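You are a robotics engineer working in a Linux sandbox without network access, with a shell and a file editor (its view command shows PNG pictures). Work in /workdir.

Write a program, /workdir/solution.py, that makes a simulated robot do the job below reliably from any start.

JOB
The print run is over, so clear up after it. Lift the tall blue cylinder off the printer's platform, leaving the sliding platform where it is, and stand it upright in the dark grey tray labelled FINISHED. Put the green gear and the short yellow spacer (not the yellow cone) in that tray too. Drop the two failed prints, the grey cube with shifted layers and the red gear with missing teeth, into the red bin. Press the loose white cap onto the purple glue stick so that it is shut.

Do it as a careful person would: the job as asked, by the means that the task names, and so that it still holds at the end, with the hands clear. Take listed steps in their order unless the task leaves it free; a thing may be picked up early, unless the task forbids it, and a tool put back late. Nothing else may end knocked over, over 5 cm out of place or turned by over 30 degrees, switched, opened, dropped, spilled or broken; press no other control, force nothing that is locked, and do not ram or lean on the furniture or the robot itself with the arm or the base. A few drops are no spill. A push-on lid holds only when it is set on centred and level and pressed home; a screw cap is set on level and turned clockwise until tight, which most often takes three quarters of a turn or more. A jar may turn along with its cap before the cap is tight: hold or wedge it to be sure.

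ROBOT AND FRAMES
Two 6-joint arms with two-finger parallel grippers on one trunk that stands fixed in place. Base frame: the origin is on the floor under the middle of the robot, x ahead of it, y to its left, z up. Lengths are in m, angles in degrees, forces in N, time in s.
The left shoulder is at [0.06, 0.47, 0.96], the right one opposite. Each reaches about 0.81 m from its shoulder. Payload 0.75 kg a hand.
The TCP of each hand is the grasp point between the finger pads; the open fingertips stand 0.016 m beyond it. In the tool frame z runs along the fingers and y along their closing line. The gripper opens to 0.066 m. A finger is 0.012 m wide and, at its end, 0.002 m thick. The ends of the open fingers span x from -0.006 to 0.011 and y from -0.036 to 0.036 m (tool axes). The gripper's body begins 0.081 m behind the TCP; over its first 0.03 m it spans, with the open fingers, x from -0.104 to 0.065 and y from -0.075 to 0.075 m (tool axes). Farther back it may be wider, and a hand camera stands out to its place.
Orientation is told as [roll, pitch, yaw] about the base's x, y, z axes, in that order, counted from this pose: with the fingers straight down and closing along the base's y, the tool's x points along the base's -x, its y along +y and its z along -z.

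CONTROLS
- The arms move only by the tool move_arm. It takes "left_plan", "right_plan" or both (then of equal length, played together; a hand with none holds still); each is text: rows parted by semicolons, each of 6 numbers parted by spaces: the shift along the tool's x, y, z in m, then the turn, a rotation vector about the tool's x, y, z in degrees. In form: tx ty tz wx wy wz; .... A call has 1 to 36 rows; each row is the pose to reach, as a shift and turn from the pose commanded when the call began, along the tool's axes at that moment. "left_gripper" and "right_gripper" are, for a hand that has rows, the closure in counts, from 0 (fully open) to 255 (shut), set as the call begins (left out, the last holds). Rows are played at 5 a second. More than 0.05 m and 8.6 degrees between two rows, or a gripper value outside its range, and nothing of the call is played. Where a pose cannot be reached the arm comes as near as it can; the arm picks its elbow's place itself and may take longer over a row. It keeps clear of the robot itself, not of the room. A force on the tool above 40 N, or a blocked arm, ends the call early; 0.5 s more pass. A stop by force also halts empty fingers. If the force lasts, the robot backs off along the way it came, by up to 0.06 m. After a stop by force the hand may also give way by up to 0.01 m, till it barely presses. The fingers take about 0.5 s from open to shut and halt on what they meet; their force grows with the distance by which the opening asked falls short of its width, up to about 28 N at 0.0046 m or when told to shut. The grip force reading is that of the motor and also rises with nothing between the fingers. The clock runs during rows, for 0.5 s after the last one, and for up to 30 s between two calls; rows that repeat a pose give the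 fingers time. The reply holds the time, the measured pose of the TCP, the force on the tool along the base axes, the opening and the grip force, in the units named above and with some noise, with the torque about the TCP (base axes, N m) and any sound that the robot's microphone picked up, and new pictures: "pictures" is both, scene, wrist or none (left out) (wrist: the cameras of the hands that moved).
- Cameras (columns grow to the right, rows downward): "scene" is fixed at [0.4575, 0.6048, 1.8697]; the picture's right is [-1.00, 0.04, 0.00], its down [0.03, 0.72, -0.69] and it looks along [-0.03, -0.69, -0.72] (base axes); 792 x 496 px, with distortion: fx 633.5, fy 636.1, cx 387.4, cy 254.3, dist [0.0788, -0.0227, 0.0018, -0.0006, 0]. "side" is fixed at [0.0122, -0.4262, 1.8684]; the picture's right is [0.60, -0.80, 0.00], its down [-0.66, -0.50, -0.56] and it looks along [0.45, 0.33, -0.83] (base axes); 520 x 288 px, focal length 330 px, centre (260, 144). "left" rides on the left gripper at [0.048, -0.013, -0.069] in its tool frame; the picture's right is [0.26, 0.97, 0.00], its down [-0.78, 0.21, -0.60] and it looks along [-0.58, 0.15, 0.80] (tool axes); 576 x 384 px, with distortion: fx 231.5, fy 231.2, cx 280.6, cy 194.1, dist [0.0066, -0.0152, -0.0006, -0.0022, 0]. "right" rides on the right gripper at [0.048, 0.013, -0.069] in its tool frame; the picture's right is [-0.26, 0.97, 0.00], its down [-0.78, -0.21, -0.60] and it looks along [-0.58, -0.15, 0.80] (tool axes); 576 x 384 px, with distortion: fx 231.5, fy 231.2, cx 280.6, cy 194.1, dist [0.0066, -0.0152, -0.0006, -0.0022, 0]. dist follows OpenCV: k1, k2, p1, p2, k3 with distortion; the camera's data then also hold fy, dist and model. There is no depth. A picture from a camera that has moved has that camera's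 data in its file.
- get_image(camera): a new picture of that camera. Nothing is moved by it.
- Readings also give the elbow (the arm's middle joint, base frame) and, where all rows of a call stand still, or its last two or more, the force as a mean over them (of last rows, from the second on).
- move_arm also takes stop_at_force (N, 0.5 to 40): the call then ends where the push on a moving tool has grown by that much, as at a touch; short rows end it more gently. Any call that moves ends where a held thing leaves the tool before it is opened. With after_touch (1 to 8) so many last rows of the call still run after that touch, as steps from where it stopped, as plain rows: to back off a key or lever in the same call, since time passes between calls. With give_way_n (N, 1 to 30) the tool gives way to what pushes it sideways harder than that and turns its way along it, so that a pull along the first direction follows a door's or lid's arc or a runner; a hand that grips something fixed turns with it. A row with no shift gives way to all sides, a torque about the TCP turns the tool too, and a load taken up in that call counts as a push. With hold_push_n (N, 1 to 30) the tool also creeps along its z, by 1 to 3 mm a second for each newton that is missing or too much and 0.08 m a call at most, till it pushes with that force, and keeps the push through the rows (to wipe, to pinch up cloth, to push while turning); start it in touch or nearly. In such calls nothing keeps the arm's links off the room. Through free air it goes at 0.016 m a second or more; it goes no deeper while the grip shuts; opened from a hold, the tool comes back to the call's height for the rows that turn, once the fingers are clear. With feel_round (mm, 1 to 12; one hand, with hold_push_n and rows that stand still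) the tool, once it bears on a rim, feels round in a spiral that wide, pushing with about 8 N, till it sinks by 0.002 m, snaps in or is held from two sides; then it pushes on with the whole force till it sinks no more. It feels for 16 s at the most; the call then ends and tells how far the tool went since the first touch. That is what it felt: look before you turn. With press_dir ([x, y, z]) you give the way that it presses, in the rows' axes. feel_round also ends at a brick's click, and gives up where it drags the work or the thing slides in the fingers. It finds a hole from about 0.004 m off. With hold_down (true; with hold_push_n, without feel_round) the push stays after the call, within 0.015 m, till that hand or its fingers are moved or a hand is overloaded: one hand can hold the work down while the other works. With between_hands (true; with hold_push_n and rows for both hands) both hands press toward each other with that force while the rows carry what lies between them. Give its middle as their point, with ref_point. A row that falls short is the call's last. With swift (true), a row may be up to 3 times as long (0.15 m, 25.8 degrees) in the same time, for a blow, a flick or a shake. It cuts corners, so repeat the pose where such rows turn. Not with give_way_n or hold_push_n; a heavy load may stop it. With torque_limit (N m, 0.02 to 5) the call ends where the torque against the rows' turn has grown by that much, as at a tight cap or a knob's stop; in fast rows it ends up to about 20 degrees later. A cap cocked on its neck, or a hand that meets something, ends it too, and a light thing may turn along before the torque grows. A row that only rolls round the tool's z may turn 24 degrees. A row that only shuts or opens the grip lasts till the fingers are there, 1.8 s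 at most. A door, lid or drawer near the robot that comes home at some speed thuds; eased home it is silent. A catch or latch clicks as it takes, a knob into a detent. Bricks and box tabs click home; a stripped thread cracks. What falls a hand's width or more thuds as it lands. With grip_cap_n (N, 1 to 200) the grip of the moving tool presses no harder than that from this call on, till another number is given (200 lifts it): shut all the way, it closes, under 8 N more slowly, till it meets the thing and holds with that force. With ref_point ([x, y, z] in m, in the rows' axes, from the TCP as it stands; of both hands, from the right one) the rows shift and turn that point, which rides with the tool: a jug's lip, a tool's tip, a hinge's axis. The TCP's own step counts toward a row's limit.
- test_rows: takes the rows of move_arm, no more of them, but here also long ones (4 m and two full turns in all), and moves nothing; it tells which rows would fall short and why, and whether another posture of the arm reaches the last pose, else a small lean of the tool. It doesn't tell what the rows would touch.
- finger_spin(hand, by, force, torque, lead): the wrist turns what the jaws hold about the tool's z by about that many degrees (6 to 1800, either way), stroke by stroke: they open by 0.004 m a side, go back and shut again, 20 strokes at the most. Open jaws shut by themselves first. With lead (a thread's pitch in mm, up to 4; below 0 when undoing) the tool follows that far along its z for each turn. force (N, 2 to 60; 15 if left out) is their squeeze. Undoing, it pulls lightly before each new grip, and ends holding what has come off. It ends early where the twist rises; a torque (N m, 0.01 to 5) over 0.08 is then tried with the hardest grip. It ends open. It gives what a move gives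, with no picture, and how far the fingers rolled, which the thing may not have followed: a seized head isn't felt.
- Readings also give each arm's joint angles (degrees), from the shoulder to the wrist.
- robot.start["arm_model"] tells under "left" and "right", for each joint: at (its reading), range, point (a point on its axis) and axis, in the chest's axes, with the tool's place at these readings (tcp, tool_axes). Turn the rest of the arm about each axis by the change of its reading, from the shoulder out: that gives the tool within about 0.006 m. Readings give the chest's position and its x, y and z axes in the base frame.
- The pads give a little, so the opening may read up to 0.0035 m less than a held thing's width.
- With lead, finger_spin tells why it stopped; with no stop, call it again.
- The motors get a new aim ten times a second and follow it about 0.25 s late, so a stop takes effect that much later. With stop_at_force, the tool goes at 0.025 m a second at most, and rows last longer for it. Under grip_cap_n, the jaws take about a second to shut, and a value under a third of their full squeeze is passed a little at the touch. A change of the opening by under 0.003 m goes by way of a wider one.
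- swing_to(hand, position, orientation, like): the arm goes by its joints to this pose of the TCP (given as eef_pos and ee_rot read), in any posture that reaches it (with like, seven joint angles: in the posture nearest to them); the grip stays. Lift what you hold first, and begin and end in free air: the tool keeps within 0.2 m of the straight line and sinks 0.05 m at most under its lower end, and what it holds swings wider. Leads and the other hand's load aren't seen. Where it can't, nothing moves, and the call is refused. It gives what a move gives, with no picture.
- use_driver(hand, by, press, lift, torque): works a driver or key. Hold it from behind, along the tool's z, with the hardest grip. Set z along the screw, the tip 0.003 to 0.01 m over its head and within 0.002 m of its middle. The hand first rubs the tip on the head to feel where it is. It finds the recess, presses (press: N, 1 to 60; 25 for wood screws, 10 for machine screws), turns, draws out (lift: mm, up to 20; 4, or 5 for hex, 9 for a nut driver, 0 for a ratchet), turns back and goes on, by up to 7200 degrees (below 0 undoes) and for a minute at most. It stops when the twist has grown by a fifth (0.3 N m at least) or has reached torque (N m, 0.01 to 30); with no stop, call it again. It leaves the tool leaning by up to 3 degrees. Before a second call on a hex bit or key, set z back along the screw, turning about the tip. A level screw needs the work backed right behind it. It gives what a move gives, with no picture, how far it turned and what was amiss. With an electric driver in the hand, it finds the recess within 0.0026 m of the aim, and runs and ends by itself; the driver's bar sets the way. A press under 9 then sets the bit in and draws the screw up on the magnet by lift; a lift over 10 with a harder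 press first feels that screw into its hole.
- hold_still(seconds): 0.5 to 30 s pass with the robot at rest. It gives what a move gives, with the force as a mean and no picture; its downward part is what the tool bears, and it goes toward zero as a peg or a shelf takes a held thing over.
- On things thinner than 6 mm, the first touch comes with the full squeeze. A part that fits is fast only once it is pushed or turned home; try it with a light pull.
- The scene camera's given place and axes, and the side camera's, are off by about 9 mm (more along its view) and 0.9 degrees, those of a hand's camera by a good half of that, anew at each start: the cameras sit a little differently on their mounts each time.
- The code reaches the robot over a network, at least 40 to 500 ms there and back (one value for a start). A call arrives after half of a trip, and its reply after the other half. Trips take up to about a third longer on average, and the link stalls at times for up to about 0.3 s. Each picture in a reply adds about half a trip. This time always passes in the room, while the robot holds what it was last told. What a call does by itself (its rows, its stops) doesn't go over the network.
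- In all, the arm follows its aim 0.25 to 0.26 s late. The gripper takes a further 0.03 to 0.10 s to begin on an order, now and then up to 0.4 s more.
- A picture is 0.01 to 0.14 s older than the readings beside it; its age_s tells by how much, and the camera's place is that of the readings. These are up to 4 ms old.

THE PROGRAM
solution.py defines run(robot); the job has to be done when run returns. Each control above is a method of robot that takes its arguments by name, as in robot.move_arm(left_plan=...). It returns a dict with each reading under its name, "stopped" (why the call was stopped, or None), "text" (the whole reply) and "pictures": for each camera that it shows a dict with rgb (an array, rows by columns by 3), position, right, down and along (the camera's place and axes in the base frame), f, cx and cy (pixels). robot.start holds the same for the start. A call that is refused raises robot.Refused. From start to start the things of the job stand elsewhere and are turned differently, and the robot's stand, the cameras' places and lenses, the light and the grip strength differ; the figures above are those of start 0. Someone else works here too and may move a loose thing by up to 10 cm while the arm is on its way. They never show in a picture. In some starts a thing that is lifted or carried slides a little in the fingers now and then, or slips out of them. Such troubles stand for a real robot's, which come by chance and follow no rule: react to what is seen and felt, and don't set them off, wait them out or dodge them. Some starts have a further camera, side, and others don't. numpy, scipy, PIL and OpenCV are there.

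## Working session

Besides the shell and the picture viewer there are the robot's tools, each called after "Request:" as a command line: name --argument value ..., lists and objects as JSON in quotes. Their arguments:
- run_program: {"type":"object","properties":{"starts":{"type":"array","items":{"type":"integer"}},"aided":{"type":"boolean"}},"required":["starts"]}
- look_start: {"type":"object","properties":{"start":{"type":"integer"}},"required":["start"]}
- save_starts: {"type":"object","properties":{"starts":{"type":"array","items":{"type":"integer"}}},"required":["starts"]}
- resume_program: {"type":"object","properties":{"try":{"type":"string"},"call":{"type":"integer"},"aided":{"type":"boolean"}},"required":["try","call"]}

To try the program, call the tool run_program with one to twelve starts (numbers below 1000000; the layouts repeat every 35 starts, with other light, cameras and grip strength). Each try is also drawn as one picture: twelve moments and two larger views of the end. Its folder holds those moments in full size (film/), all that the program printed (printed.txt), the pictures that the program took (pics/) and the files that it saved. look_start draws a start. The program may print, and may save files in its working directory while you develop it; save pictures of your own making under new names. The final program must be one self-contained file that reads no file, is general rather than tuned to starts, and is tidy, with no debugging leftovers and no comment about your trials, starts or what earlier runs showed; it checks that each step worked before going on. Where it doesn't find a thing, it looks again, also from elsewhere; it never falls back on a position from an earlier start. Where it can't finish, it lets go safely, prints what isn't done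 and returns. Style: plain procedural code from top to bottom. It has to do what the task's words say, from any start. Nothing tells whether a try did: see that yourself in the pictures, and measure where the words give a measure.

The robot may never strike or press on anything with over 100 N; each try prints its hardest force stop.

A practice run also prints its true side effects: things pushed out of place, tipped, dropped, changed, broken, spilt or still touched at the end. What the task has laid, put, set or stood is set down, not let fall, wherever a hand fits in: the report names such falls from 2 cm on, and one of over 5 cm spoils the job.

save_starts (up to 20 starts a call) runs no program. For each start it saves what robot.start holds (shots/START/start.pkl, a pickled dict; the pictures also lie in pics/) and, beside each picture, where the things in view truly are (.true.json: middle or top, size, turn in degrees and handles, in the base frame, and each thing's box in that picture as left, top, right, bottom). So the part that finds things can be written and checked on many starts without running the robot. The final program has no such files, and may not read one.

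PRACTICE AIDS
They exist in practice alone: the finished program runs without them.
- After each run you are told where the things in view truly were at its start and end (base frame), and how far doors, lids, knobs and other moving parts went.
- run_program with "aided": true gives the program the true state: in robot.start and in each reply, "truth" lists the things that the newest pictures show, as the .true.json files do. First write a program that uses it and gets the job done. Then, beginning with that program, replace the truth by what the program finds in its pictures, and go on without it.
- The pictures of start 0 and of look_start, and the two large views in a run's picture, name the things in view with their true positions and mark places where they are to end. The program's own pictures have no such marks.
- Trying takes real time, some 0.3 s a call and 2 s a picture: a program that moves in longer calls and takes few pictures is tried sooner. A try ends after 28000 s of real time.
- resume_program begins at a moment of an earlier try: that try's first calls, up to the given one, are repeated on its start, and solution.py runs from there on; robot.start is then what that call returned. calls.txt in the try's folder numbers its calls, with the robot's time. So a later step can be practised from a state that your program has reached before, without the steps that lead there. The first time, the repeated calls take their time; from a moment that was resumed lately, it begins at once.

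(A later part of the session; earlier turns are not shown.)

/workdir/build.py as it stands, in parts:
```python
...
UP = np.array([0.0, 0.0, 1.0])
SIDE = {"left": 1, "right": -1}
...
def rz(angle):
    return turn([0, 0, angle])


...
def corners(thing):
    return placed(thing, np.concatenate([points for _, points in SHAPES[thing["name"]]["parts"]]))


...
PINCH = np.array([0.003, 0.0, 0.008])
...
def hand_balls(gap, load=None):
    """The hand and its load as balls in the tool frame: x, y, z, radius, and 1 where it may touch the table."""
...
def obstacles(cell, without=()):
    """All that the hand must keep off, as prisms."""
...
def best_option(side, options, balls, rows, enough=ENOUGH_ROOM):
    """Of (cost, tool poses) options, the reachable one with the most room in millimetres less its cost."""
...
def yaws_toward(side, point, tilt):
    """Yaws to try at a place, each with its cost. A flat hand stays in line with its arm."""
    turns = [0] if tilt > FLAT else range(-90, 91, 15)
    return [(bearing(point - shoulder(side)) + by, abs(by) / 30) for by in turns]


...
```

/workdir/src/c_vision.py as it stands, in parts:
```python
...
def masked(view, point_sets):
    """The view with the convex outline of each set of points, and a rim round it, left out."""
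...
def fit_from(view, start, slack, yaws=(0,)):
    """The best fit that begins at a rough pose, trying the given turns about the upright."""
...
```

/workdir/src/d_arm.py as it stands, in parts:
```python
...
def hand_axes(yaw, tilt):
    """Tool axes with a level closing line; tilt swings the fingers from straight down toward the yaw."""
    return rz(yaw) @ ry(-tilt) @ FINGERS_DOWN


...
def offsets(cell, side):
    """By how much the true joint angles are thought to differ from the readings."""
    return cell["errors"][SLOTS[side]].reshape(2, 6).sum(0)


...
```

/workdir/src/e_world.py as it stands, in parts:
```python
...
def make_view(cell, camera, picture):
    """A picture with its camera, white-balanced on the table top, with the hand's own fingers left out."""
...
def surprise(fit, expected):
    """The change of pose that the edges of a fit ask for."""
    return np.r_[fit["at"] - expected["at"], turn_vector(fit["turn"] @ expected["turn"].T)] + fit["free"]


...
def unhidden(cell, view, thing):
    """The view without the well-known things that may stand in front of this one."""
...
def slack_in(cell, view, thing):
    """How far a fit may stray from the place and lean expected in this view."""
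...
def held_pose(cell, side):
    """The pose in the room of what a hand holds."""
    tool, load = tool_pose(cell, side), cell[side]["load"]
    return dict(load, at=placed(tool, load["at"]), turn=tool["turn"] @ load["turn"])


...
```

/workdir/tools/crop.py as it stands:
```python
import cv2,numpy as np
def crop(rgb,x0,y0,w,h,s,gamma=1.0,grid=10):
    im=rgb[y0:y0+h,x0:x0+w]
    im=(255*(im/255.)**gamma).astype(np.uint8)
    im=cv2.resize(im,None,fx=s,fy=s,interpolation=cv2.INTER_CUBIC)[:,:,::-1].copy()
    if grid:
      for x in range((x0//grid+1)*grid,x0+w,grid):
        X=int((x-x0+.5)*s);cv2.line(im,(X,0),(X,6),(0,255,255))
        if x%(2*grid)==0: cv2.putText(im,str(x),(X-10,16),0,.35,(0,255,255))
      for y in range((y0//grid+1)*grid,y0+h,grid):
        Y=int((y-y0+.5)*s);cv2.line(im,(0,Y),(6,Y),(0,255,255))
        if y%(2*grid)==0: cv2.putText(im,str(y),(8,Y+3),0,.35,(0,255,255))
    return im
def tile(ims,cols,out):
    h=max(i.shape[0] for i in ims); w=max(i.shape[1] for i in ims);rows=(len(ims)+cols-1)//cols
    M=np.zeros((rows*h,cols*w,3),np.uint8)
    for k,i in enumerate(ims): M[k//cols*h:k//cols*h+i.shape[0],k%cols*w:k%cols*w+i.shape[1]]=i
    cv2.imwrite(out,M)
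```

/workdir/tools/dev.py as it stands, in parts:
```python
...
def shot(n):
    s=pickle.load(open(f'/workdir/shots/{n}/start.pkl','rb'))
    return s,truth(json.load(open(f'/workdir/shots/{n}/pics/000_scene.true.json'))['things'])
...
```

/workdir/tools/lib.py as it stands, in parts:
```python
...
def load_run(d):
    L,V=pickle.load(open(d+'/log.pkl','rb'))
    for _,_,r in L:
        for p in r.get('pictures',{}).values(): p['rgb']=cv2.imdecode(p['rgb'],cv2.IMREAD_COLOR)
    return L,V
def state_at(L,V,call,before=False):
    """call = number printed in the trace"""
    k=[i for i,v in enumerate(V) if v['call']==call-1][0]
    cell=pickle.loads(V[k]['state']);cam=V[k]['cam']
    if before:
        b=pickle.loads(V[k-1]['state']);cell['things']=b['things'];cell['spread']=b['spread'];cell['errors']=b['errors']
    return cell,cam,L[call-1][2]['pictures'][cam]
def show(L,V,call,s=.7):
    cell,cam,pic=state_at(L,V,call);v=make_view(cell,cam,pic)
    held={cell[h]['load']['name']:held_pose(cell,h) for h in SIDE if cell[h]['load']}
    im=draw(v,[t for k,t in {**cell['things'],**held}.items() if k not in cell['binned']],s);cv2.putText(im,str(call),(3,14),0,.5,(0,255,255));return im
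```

```bash
cd /workdir; sed -n '/== deliver cube/,/== deliver red/p' runs/008_start5/trace.txt | cut -c1-170 | head -40; for s in 1 2 3 4 5 6 8 9; do echo "-- $s: $(grep 'plan cap' runs/008_start$s/trace.txt | cut -c6-)"; grep -E "rel|snap" runs/008_start$s/trace.txt | sed 's/.*rel//; s/.*heard://; s/  */ /g' | tr '\n' '|'; echo; done; grep -h "!!" runs/008_*/trace.txt | sed 's/^ *[0-9]* *//' | sort | uniq -c
```

```text
 71  == deliver cube
 71   plan cube ('left', 49, 12)
 72   travel right True [ 290. -470. 1170.] tilt 8 miss 3 q [ -1 -26  94   0 105  -1]
 73   gap 55.0 -> 55.0
 74   travel left True [ 396.  -58. 1003.] tilt 49 miss 2 q [-59  26  77   8  27 -11]
 75   see left want cube OK [1.5 3.6 0.4] cub,cyl,spa,tra 
 76   slide True [413. -80. 979.] miss [-2.1 -0.1  0.8] 0.4 F [-12.  18.  -2.]
 77   see left want cube OK [1.5 3.6 0.3] cub,cyl,tra 
 79   slide True [425. -97. 960.] miss [-1.3 -1.  -0.4] 0.3 F [-14.  21.  -2.]
 80    ## moved cube [ 2. -7.  7.] tilt 23
 80   gap 0.0 -> 26.1
 81   slide True [424. -98. 980.] miss [ 0.5  0.8 -1.1] 0.4 F [-2.  3. -9.]
 82   slide True [ 415.  -86. 1008.] miss [ 1.3  1.3 -3.3] 0.1 F [ 15. -23.  -0.]
 83   see left want None   tra load [12.9  0.  16.2] [-2.  10.2 -7.9] lean 0.2/23
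 84   travel left True [ 566.   29. 1115.] tilt 50 miss 7 q [-42  37  37   0  54   1]
 85   see left want bin MISSING [3.  4.8 0.4] cyl load [12.9  0.  16.2] [-4.9  9.6 -6.2] lean 2.5/23
 86   slide True [ 565.   29. 1102.] miss [ 0.1 -1.   0.2] 0.1 F [ 27. -25.  12.]
 87   slide True [ 565.   29. 1086.] miss [ 0.3 -0.  -0.5] 0.1 F [ 26. -23.   9.]
 88    ## litter cube moved 7
 88    !! heard: thud
 88   gap 36.0 -> 35.9
 89   slide True [ 565.   29. 1125.] miss [-0.4  1.3 -3.5] 0.5 F [-25.  22. -15.]
 90   slide True [ 548.   44. 1144.] miss [ 1.9 -0.9  1.2] 0.2 F [ 26. -22.  13.]
 90  deliver cube -> None
 90  == deliver red gear
-- 1: plan cap ('left', 28, 14)
 [ 0.3 -0.3 84.1] [ 0. 0. 83.5]| [-0. -0. 77.4] [-1. 0. 76.5]| [ 0.4 -0.5 72.5] [ 0. 0. 72.5]| [ 1.3 -0.8 70.3] [ 0. 0. 69.5]| snap| [ 2.4 -1.2 68.9] [ 1. 0. 68.5]|
-- 2: plan cap ('left', 28, 14)
 [-0.2 -0.9 85.5] [ 0. 0. 80.5]| [-0.2 -1. 79. ] [ 0. 0. 74.5]| [ 1.3 -1. 74.7] [ 1. 0. 69.5]| snap| [ 2.6 -1.2 73.2] [ 1. 0. 68.5]|
-- 3: plan cap ('left', 36, 14)
 [-0.8 0.1 88.1] [ 1. -1. 84.5]| [-0.8 0.1 77.4] [ 0. -1. 74.5]| [-0.7 0. 73.5] [ 0. -1. 69.5]| [-0.4 -0.1 73.1] [ 0. 0. 69.5]| [-0. -0.5 72.9] [ 0. 0. 69.5]| snap| [ 1.5 -1.5 71.2] [ 1. 0. 68.5]|
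-- 4: plan cap ('left', 36, 14)
 [ 2.8 -0.7 87.2] [ 0. -1. 84.5]| [ 4.4 -1. 87. ] [ 1. -1. 83.5]| [ 1.1 -0.3 72.1] [ 0. 0. 70.5]| [ 2.3 -1.1 71.6] [ 0. -1. 68.5]| snap| [ 3.8 -1.1 70.7] [ 0. 0. 68.5]|
-- 5: plan cap ('left', 36, 14)
plan cap ('left', 36, 14)
plan cap ('left', 36, 14)
plan cap ('left', 36, 14)
 [-0.8 1. 83.3] [-1. 0. 78.5]| [-1.9 1.1 75.7] [-2. 1. 71.5]| [-0.7 0.1 73.6] [ 0. 1. 69.5]| [ 1.1 -0.7 72.8] [ 0. 0. 69.5]| snap| [ 2.1 -0.7 71.7] [ 1. 0. 68.5]|
-- 6: plan cap ('left', 28, 14)
 [ 1. -1.2 85.9] [ 0. -1. 84.5]| [ 0.6 -0.8 79.2] [-1. 0. 77.5]| [ 0.3 -0.6 72.5] [-1. 0. 69.5]| [ 0.6 -0.7 71.8] [-1. 0. 70.5]| [ 1.2 -1. 71.7] [ 0. 0. 70.5]| snap| [ 4.2 -1.6 70.4] [ 1. 0. 68.5]|
-- 8: plan cap ('left', 36, 14)
 [-0.5 0.7 82.5] [-1. 1. 79.5]| [ 0.2 0.2 78.1] [-1. 1. 74.5]| [ 0.3 -0. 71.8] [ 0. 1. 69.5]| [ 1.9 -1.1 71.6] [ 1. 0. 68.5]| snap| [ 3.1 -1.9 70.8] [ 1. 0. 68.5]|
-- 9: plan cap ('left', 36, 14)
 [ 0.2 0.3 84. ] [ 0. 0. 81.5]| [-0. -0. 77.8] [-1. 0. 75.5]| [ 0.4 -0.7 72.7] [ 0. -1. 69.5]| [ 1.8 -0.9 72.5] [ 0. -1. 69.5]| snap| [ 3.1 -1.5 71.4] [ 0. -1. 68.5]|
      8 !! heard: snap
     13 !! heard: thud
```

View /workdir/runs/008_start9/film.png

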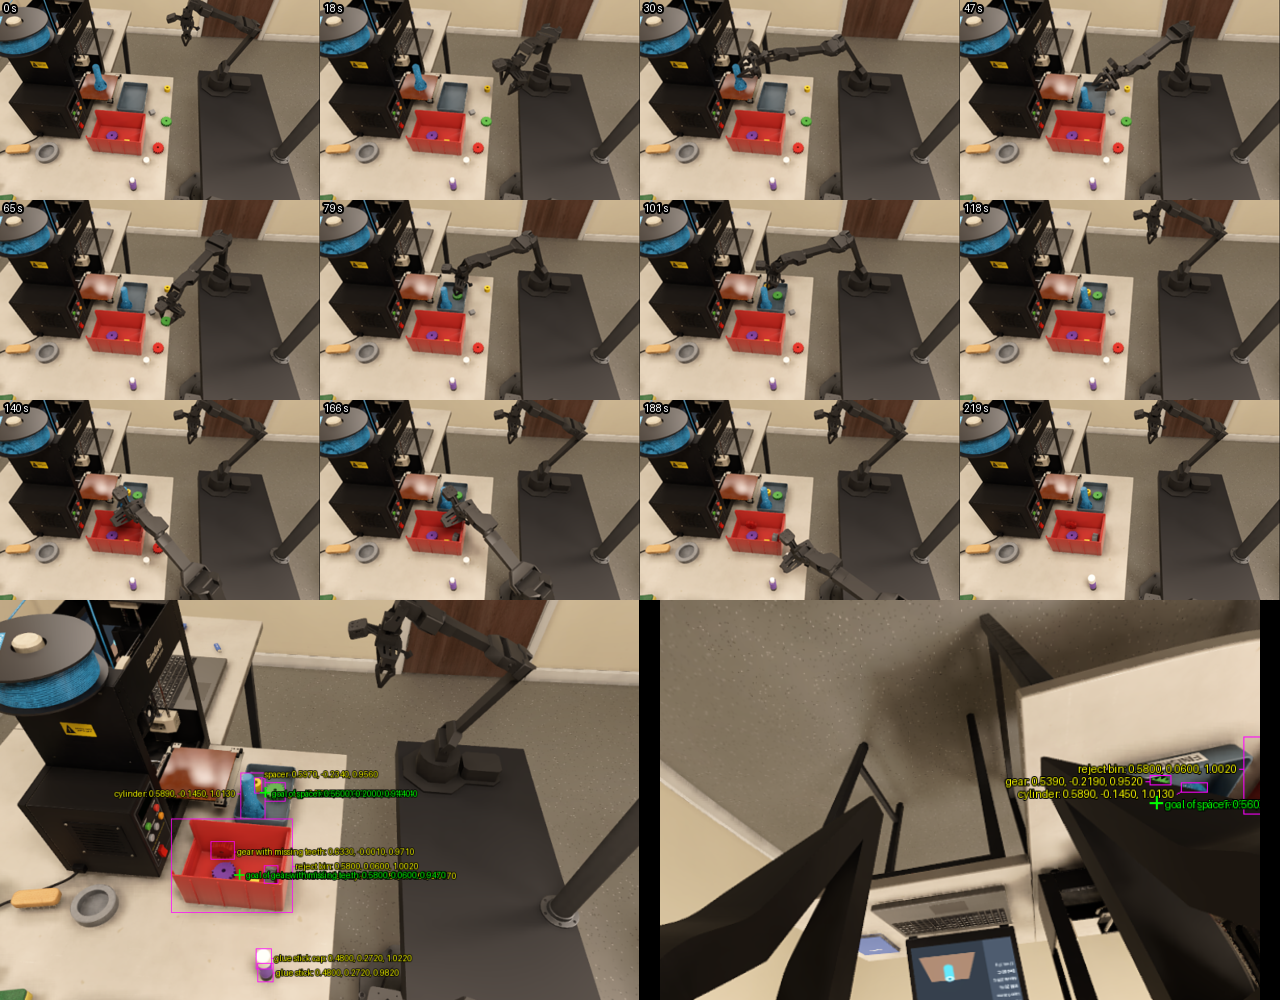

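```bash
cd /workdir && sed -n '/plan cap/,$p' runs/008_start5/trace.txt | cut -c1-150 | grep -v rel | head -62; echo; sed -n '/plan cap/,$p' runs/008_start2/trace.txt | grep see | cut -c1-150
```

```text
107  plan cap ('left', 36, 14)
108  gap 55.6 -> 55.8
109  travel left True [ 408.  190. 1016.] tilt 36 miss 7 q [-39  -3 108   0  37   1]
110  see left want cap OK [-0.8  4.1 -0.1] bin,cap,sti 
111  slide True [425. 176. 986.] miss [-1.6  0.3 -1.3] 0.6 F [-7.  5.  1.]
112  see left want cap MISSING [-0.9  4.1 -0.1] bin,sti 
113  slide True [ 408.  190. 1016.] miss [-0.8 -0.8  0.2] 0.3 F [13. -8.  0.]
113  == search cap
114   gap 66.0 -> 65.9
115   travel left True [ 439.  164. 1104.] tilt 0 miss 4 q [-40  33  31   0 114   1]
116   see left want cap OK [-1.   3.9 -0.1] bin,cap,cyl,sti 
116  search cap -> True
116  plan cap ('left', 36, 14)
117  gap 55.6 -> 55.8
118  travel left True [ 408.  189. 1016.] tilt 36 miss 4 q [-39  -4 109   0  37   1]
119  see left want cap OK [-1.   3.8 -0.1] bin,cap,sti 
120  slide True [424. 176. 986.] miss [ 4.2 -2.5  3.6] 0.8 F [-12.   9.  -2.]
121  see left want cap MISSING [-1.1  3.8 -0.1] bin,sti 
122  slide True [ 407.  189. 1016.] miss [-0.1  1.5 -1.3] 0.6 F [ 12. -10.  -0.]
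122  == search cap
123   gap 66.0 -> 65.9
124   travel left True [ 439.  164. 1104.] tilt 0 miss 3 q [-39  33  32   0 113   1]
125   see left want cap OK [-0.9  3.5 -0.1] bin,cap,cyl,sti 
125  search cap -> True
125  plan cap ('left', 36, 14)
126  gap 55.6 -> 55.8
127  travel left True [ 408.  189. 1016.] tilt 36 miss 3 q [-40  -3 110   0  36   0]
128  see left want cap OK [-0.9  3.5 -0.1] bin,cap,sti 
129  slide True [425. 175. 986.] miss [ 1.  -3.2  2.7] 0.3 F [-12.   8.  -2.]
130  see left want cap MISSING [-0.9  3.4 -0.1] bin,sti 
131  slide True [ 408.  189. 1016.] miss [-1.9  1.   1.6] 0.3 F [ 13. -11.   1.]
131  == search cap
132   gap 66.0 -> 65.9
133   travel left True [ 439.  163. 1104.] tilt 0 miss 3 q [-39  34  31   0 115   1]
134   see left want cap OK [-0.8  3.1 -0. ] bin,cap,cyl,sti 
134  search cap -> True
134  plan cap ('left', 36, 14)
135  gap 55.6 -> 55.8
136  travel left True [ 408.  189. 1016.] tilt 36 miss 3 q [-39  -4 110   0  36   1]
137  see left want cap OK [-0.8  3.1 -0. ] bin,cap,sti 
138  slide True [425. 175. 986.] miss [ 0.4  0.5 -0.6] 0.3 F [-11.   9.  -2.]
139  see left want cap OK [-0.6  3.1 -0.1] bin,cap,sti 
140  slide True [438. 165. 963.] miss [-0.1  0.3 -1.6] 0.1 F [-13.   9.  -1.]
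141  gap 0.0 -> 26.5
142  slide True [438. 164. 982.] miss [0.7 0.5 0.4] 0.4 F [ -2.  -1. -10.]
143  slide True [ 429.  172. 1014.] miss [ 0.7 -1.4  0.3] 0.1 F [  1.   1. -10.]
144  see left want None   cap,sti load [12.1 -0.  18.8] [-0.9  3.3  0.5] lean 0.1/0
145  travel left True [ 609.  297. 1074.] tilt 36 miss 8 q [-18  20  66   0  57   1]
146  see left want stick OK [-1.   6.2  0.4] cap,sti load [12.1 -0.  18.7] [-1.6  5.5  1.3] lean 0.7/0
147  slide True [ 609.  297. 1059.] miss [ 0.4 -0.1  0.3] 0.2 F [22. -8.  7.]
148  see left want stick OK [-1.2  6.   0.5] cap,sti load [12.1 -0.  18.6] [-1.5  5.5  0.5] lean 0.2/0
153  slide True [ 609.  296. 1052.] miss [-0.   0.3 -1.2] 0.2 F [22. -6.  4.]
154  see left want stick OK [-1.3  6.1  0.4] cap,sti load [12.1 -0.  18.5] [0.2 5.3 4.5] lean 0.4/1
156  slide True [ 609.  296. 1051.] miss [-0.4 -0.3 -0.4] 0.2 F [21. -7.  5.]
157  slide True [ 609.  296. 1045.] miss [-0.7  1.   0.3] 0.2 F [23. -9.  6.]
158  slide True [ 609.  296. 1039.] miss [-1.7  1.1 -1.3] 0.4 F [ 6. -1.  7.]
159  slide True [ 609.  296. 1033.] miss [-0.6  0.2  2.6] 0.2 F [ 7. -1.  9.]
160  slide True [ 609.  296. 1029.] miss [ 0.8 -0.5  5.7] 0.8 F [14. -4. 15.]
161   !! heard: snap
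161  slide True [ 609.  296. 1024.] miss [ 1.7 -0.5  9.7] 1.1 F [13. -4. 17.]
162  slide True [ 609.  296. 1029.] miss [ 0.8 -0.6  4.5] 0.9 F [-4.  1.  5.]
163  gap 36.6 -> 36.7

110  see left want cap OK [-0.2  0.9  0.1] bin,cap 
112  see left want cap OK [-1.2  0.7  0.2] bin,cap 
118  see left want None   cap load [ 8.6 -0.  21.4] [-1.3 -0.9  0.3] lean 0.2/0
120  see left want stick OK [-3.3  2.   0.7] cap,sti load [ 8.7 -0.  21.4] [-3.5  0.6  2.4] lean 0.5/1
123  see left want stick OK [-3.4  2.   0.7] cap,sti load [ 8.9 -0.  21.4] [-3.3  0.7  4.2] lean 0.2/1
129  see left want stick OK [-3.5  2.1  0.7] cap,sti load [ 8.9 -0.  21.5] [-3.9  1.1  5.2] lean 0.3/1
145  see left want stick MISSING [-4.5  3.1  0.7]  
```

```bash
cd /workdir && cat > /tmp/t4.py <<'E'
import sys;sys.path.insert(0,'/workdir/tools')
from lib import *
ims=[]
for run,calls in(('008_start5',(112,146,148,154)),('008_start2',(120,123,129,145))):
    L,V=load_run('/workdir/runs/'+run)
    for c in calls:
        cell,cam,pic=state_at(L,V,c);v=make_view(cell,cam,pic)
        im=show(L,V,c,1.5);ims.append(im[20:420,280:590] if c!=145 else im[0:400,280:590])
        nm='cap' if c==112 else 'stick';th=cell['things'][nm]
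        if cell[cam]['load']: v=masked(v,[corners(held_pose(cell,cam))])
        f=fit_from(unhidden(cell,v,th),th,slack_in(cell,v,th))
        print(c,nm,'sup %.2f sure %.2f'%(f['support'],f['sure']),'fit-bel',(f['at']-th['at'])*1000,'surprise',surprise(f,th)*[1e3,1e3,1e3,1,1,1],np.sqrt(np.diag(f['doubt']))[:3]*1e3,'age',pic.get('age_s'),offsets(cell,cam).round(2))
tile(ims,4,'/workdir/view/a.png')
E
python3 /tmp/t4.py
```

```text
112 cap sup 0.63 sure 0.35 fit-bel [ 3.865 -2.664 -1.647] surprise [ 3.265 -2.378 -1.448  0.766  2.117  5.149] [1.315 0.808 0.679] age 0.048 [ 0.52 -0.19  0.43  0.28  0.71 -0.88]
146 stick sup 0.68 sure 0.46 fit-bel [-0.653 -0.076  0.292] surprise [-1.487  0.014  0.44   0.38   0.917  0.718] [2.46  0.635 1.255] age 0.04 [ 0.56 -0.12  0.19  0.19  0.59 -0.74]
148 stick sup 0.66 sure 0.66 fit-bel [-1.129  0.217  1.648] surprise [-1.687  0.39   1.199  0.283  1.077 -4.88 ] [1.659 0.497 1.481] age 0.05 [ 0.56 -0.05  0.19  0.19  0.53 -0.76]
154 stick sup 0.68 sure 0.68 fit-bel [ 0.704 -0.202 -3.798] surprise [ 1.1   -0.282 -3.787 -0.029 -0.758 -0.129] [1.541 0.54  1.152] age 0.05 [ 0.57 -0.23 -0.03  0.2   0.44 -0.77]
120 stick sup 0.79 sure 0.79 fit-bel [-1.204  0.363  1.519] surprise [-1.766  0.479  1.579  0.93   1.045  3.233] [1.465 0.431 1.252] age 0.108 [ 2.52  0.14 -0.62 -5.03  2.67  0.81]
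123 stick sup 0.68 sure 0.68 fit-bel [-0.506  0.163 -3.624] surprise [-0.253  0.109 -3.708  0.283 -0.739  3.152] [2.    0.73  1.818] age 0.103 [ 2.55  0.08 -0.87 -5.02  2.85  0.83]
129 stick sup 0.68 sure 0.68 fit-bel [-0.068 -0.047 -2.587] surprise [ 0.205 -0.105 -2.418  0.013 -0.867  3.021] [1.999 0.611 1.741] age 0.102 [ 2.56  0.02 -1.05 -5.01  2.98  0.84]
145 stick sup 0.52 sure 0.30 fit-bel [ 0.143 -0.949  3.566] surprise [-1.075 -0.527  6.561  0.253 -0.267  1.553] [2.283 0.784 5.593] age 0.089 [ 2.55  0.1  -0.88 -5.02  3.12  0.83]
```

View /workdir/view/a.png

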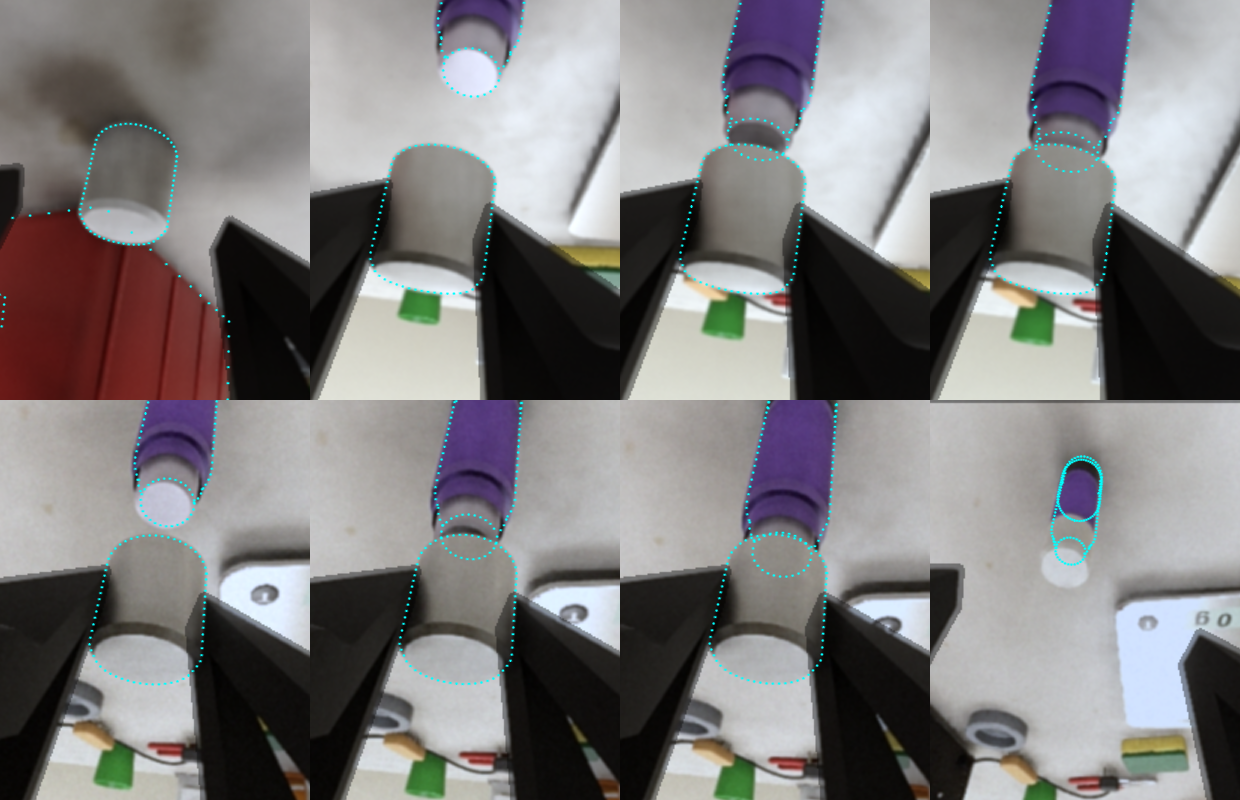

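```bash
cd /workdir && cat > /tmp/t5.py <<'E'
import sys,glob;sys.path.insert(0,'/workdir/tools')
import pickle,numpy as np
for d in sorted(glob.glob('/workdir/runs/00[78]*')):
    L,V=pickle.load(open(d+'/log.pkl','rb'))
    b=np.array([t['centre'] for _,_,r in L for t in r.get('truth',[]) if t['name']=='reject bin'][0])
    out=[]
    for nm,p in(('cube with shifted layers',(-.034,.024)),('gear with missing teeth',(.04,-.009))):
        seq=[(np.array(t['centre'])-b,t['yaw'],t['tilt']) for _,_,r in L for t in r.get('truth',[]) if t['name']==nm and np.linalg.norm(np.array(t['centre'])[:2]-b[:2]-p)<.022 and t['centre'][2]<.96]
        if seq: out.append('%s d%.0f yaw %s->%s'%(nm[:4],np.linalg.norm(seq[-1][0]-seq[0][0])*1000,seq[0][1],seq[-1][1]))
    th=[(i+1,[(np.round((np.array(t['centre'])-b)*1000).tolist()[:2],round((t['centre'][2]-.944)*100),t['tilt']) for t in L[j][2].get('truth',[]) if t['name'] in('cube with shifted layers','gear with missing teeth') and t['centre'][2]>.975]) for i,(n,k,r) in enumerate(L) for j in [i-1] if (k.get('left_gripper') or k.get('right_gripper') or 255)<200 and i>60]
    print(d[-7:],out,[x for x in th if x[1]])
E
python3 /tmp/t5.py; python3 - <<'E'
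import cv2,glob
import numpy as np
ims=[cv2.imread('/workdir/shots/%d/pics/000_side.png'%n) for n in (1,5)]
import json
out=[]
for n in (1,5):
  for cam in('side','scene'):
    im=cv2.imread('/workdir/shots/%d/pics/000_%s.png'%(n,cam));T=json.load(open('/workdir/shots/%d/pics/000_%s.true.json'%(n,cam)))
    T=T if isinstance(T,list) else T.get('things',T)
    t=[t for t in T if t['name']=='reject bin'][0];b=[v for k,v in t.items() if 'box' in k][0]
    c=im[max(0,int(b[1])-10):int(b[3])+10,max(0,int(b[0])-10):int(b[2])+10];s=300/max(c.shape[:2]);c=cv2.resize(c,None,fx=s,fy=s,interpolation=cv2.INTER_CUBIC);z=np.zeros((300,300,3),np.uint8);z[:c.shape[0],:c.shape[1]]=c;out.append(z)
cv2.imwrite('/workdir/view/a.png',np.hstack(out))
E
```

```text
_start0 ['cube d18 yaw -179.0->179.0', 'gear d2 yaw -96.0->-97.0'] [(86, [([1.0, 31.0], 10, 30)]), (124, [([-28.0, 3.0], 11, 18)])]
_start1 ['cube d0 yaw -179.0->-179.0', 'gear d0 yaw -96.0->-96.0'] [(88, [([-16.0, -40.0], 5, 1)]), (109, [([-68.0, -27.0], 12, 0)])]
_start2 ['cube d0 yaw -179.0->-179.0', 'gear d0 yaw -96.0->-96.0'] [(87, [([-13.0, -37.0], 13, 10)]), (104, [([-75.0, -31.0], 14, 1)])]
_start3 ['cube d12 yaw -179.0->162.0', 'gear d0 yaw -96.0->-96.0'] [(92, [([-15.0, -38.0], 14, 3)]), (109, [([-71.0, -33.0], 12, 1)])]
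_start4 ['cube d0 yaw -179.0->-179.0', 'gear d0 yaw -96.0->-96.0'] [(92, [([-13.0, -39.0], 6, 1)]), (110, [([-68.0, -30.0], 12, 1)])]
_start5 ['cube d7 yaw -179.0->-177.0', 'gear d1 yaw -96.0->-95.0'] [(88, [([-7.0, -44.0], 14, 23)]), (105, [([-65.0, -29.0], 13, 2)])]
_start6 ['cube d0 yaw -179.0->-179.0', 'gear d0 yaw -96.0->-96.0'] [(85, [([-14.0, -39.0], 14, 1)]), (102, [([-69.0, -36.0], 12, 0)])]
_start8 ['cube d0 yaw -179.0->-179.0', 'gear d0 yaw -96.0->-96.0'] [(89, [([-13.0, -38.0], 14, 11)]), (106, [([-70.0, -28.0], 12, 0)])]
_start9 ['cube d0 yaw -179.0->-179.0', 'gear d0 yaw -96.0->-96.0'] [(92, [([-7.0, -39.0], 14, 12)]), (109, [([-63.0, -29.0], 12, 1)])]
```

View /workdir/view/a.png

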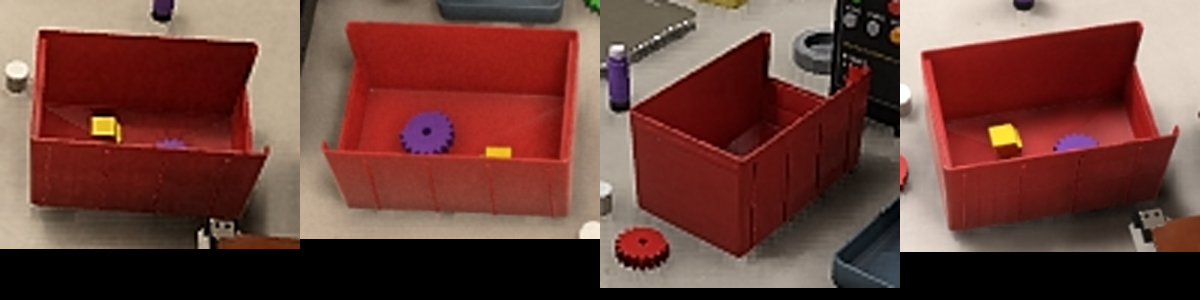

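```bash
cd /workdir && cat > /tmp/t6.py <<'E'
import sys;sys.path.insert(0,'/workdir/tools')
from lib import *
seen=set()
for n in range(35):
    s,T=shot(n);key=tuple(T['bin'][:2].round(2))
    if key in seen: continue
    seen.add(key)
    cell=dict(things={k:dict(name=k,at=t[:3].copy(),turn=rz(t[3]),trust=1) for k,t in T.items() if k in('bin','tray')},left=dict(load=None),right=dict(load=None),printer=T['cylinder'][:2])
    cell['things']['cylinder']=dict(name='cylinder',at=T['tray'][:3]+[.025,.052,.004],turn=np.eye(3))
    rows=obstacles(cell);out=[]
    for side in SIDE:
      for spot in((-.015,-.038),(.005,.045),(-.068,-.028),(-.08,.04)):
        res='  -  '
        for z in np.arange(.02,.16,.01):
            ok=None
            for tilt in (0,10,20,30,40,49):
                pt=T['bin'][:3]+[*spot,z];ops=[]
                for yaw,c in yaws_toward(side,pt,tilt):
                    t=dict(at=pt+.012*UP-hand_axes(yaw,tilt)@PINCH,turn=hand_axes(yaw,tilt));ops.append((0,[t]))
                if best_option(side,ops,hand_balls(.036),rows,.007)['room']>.0065: ok=tilt;break
            if ok is not None: res='%2d/%2d'%(z*100+.1,ok);break
        out.append(res)
      out.append('|')
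    print(np.round(key,2),*out)
E
python3 /tmp/t6.py
```

```text
[ 0.58 -0.04]   -     -   12/49 13/40 | 12/40   -   11/30 12/40 |
[0.48 0.06]  2/20 11/20  5/30 12/ 0 | 12/40   -   11/30 12/49 |
[ 0.53 -0.04]  8/49 12/49 12/49 12/30 | 11/40  4/40 10/20 12/30 |
[0.48 0.16]  2/10  8/ 0  5/30 12/ 0 |   -     -   12/49   -   |
[0.58 0.06]  7/40 12/49 11/30 12/20 |   -     -   12/49   -   |
[0.53 0.01]  7/40 12/40 11/30 12/20 | 12/40   -   11/30 12/40 |
[0.53 0.11]  2/20 12/20  8/30 12/ 0 |   -     -   12/49   -   |
[ 0.53 -0.09]   -     -     -   13/40 | 10/20  2/30  9/20 12/20 |
[ 0.48 -0.09]   -   12/49 12/49 12/30 |  6/ 0  2/20  9/ 0 12/10 |
[ 0.58 -0.14]   -     -     -     -   | 11/30  4/40  9/10 12/20 |
[ 0.53 -0.14]   -     -     -   13/49 |  6/ 0  2/20  9/ 0 12/10 |
[ 0.48 -0.14]   -     -     -   13/40 |  6/30  2/20  9/20 12/ 0 |
```

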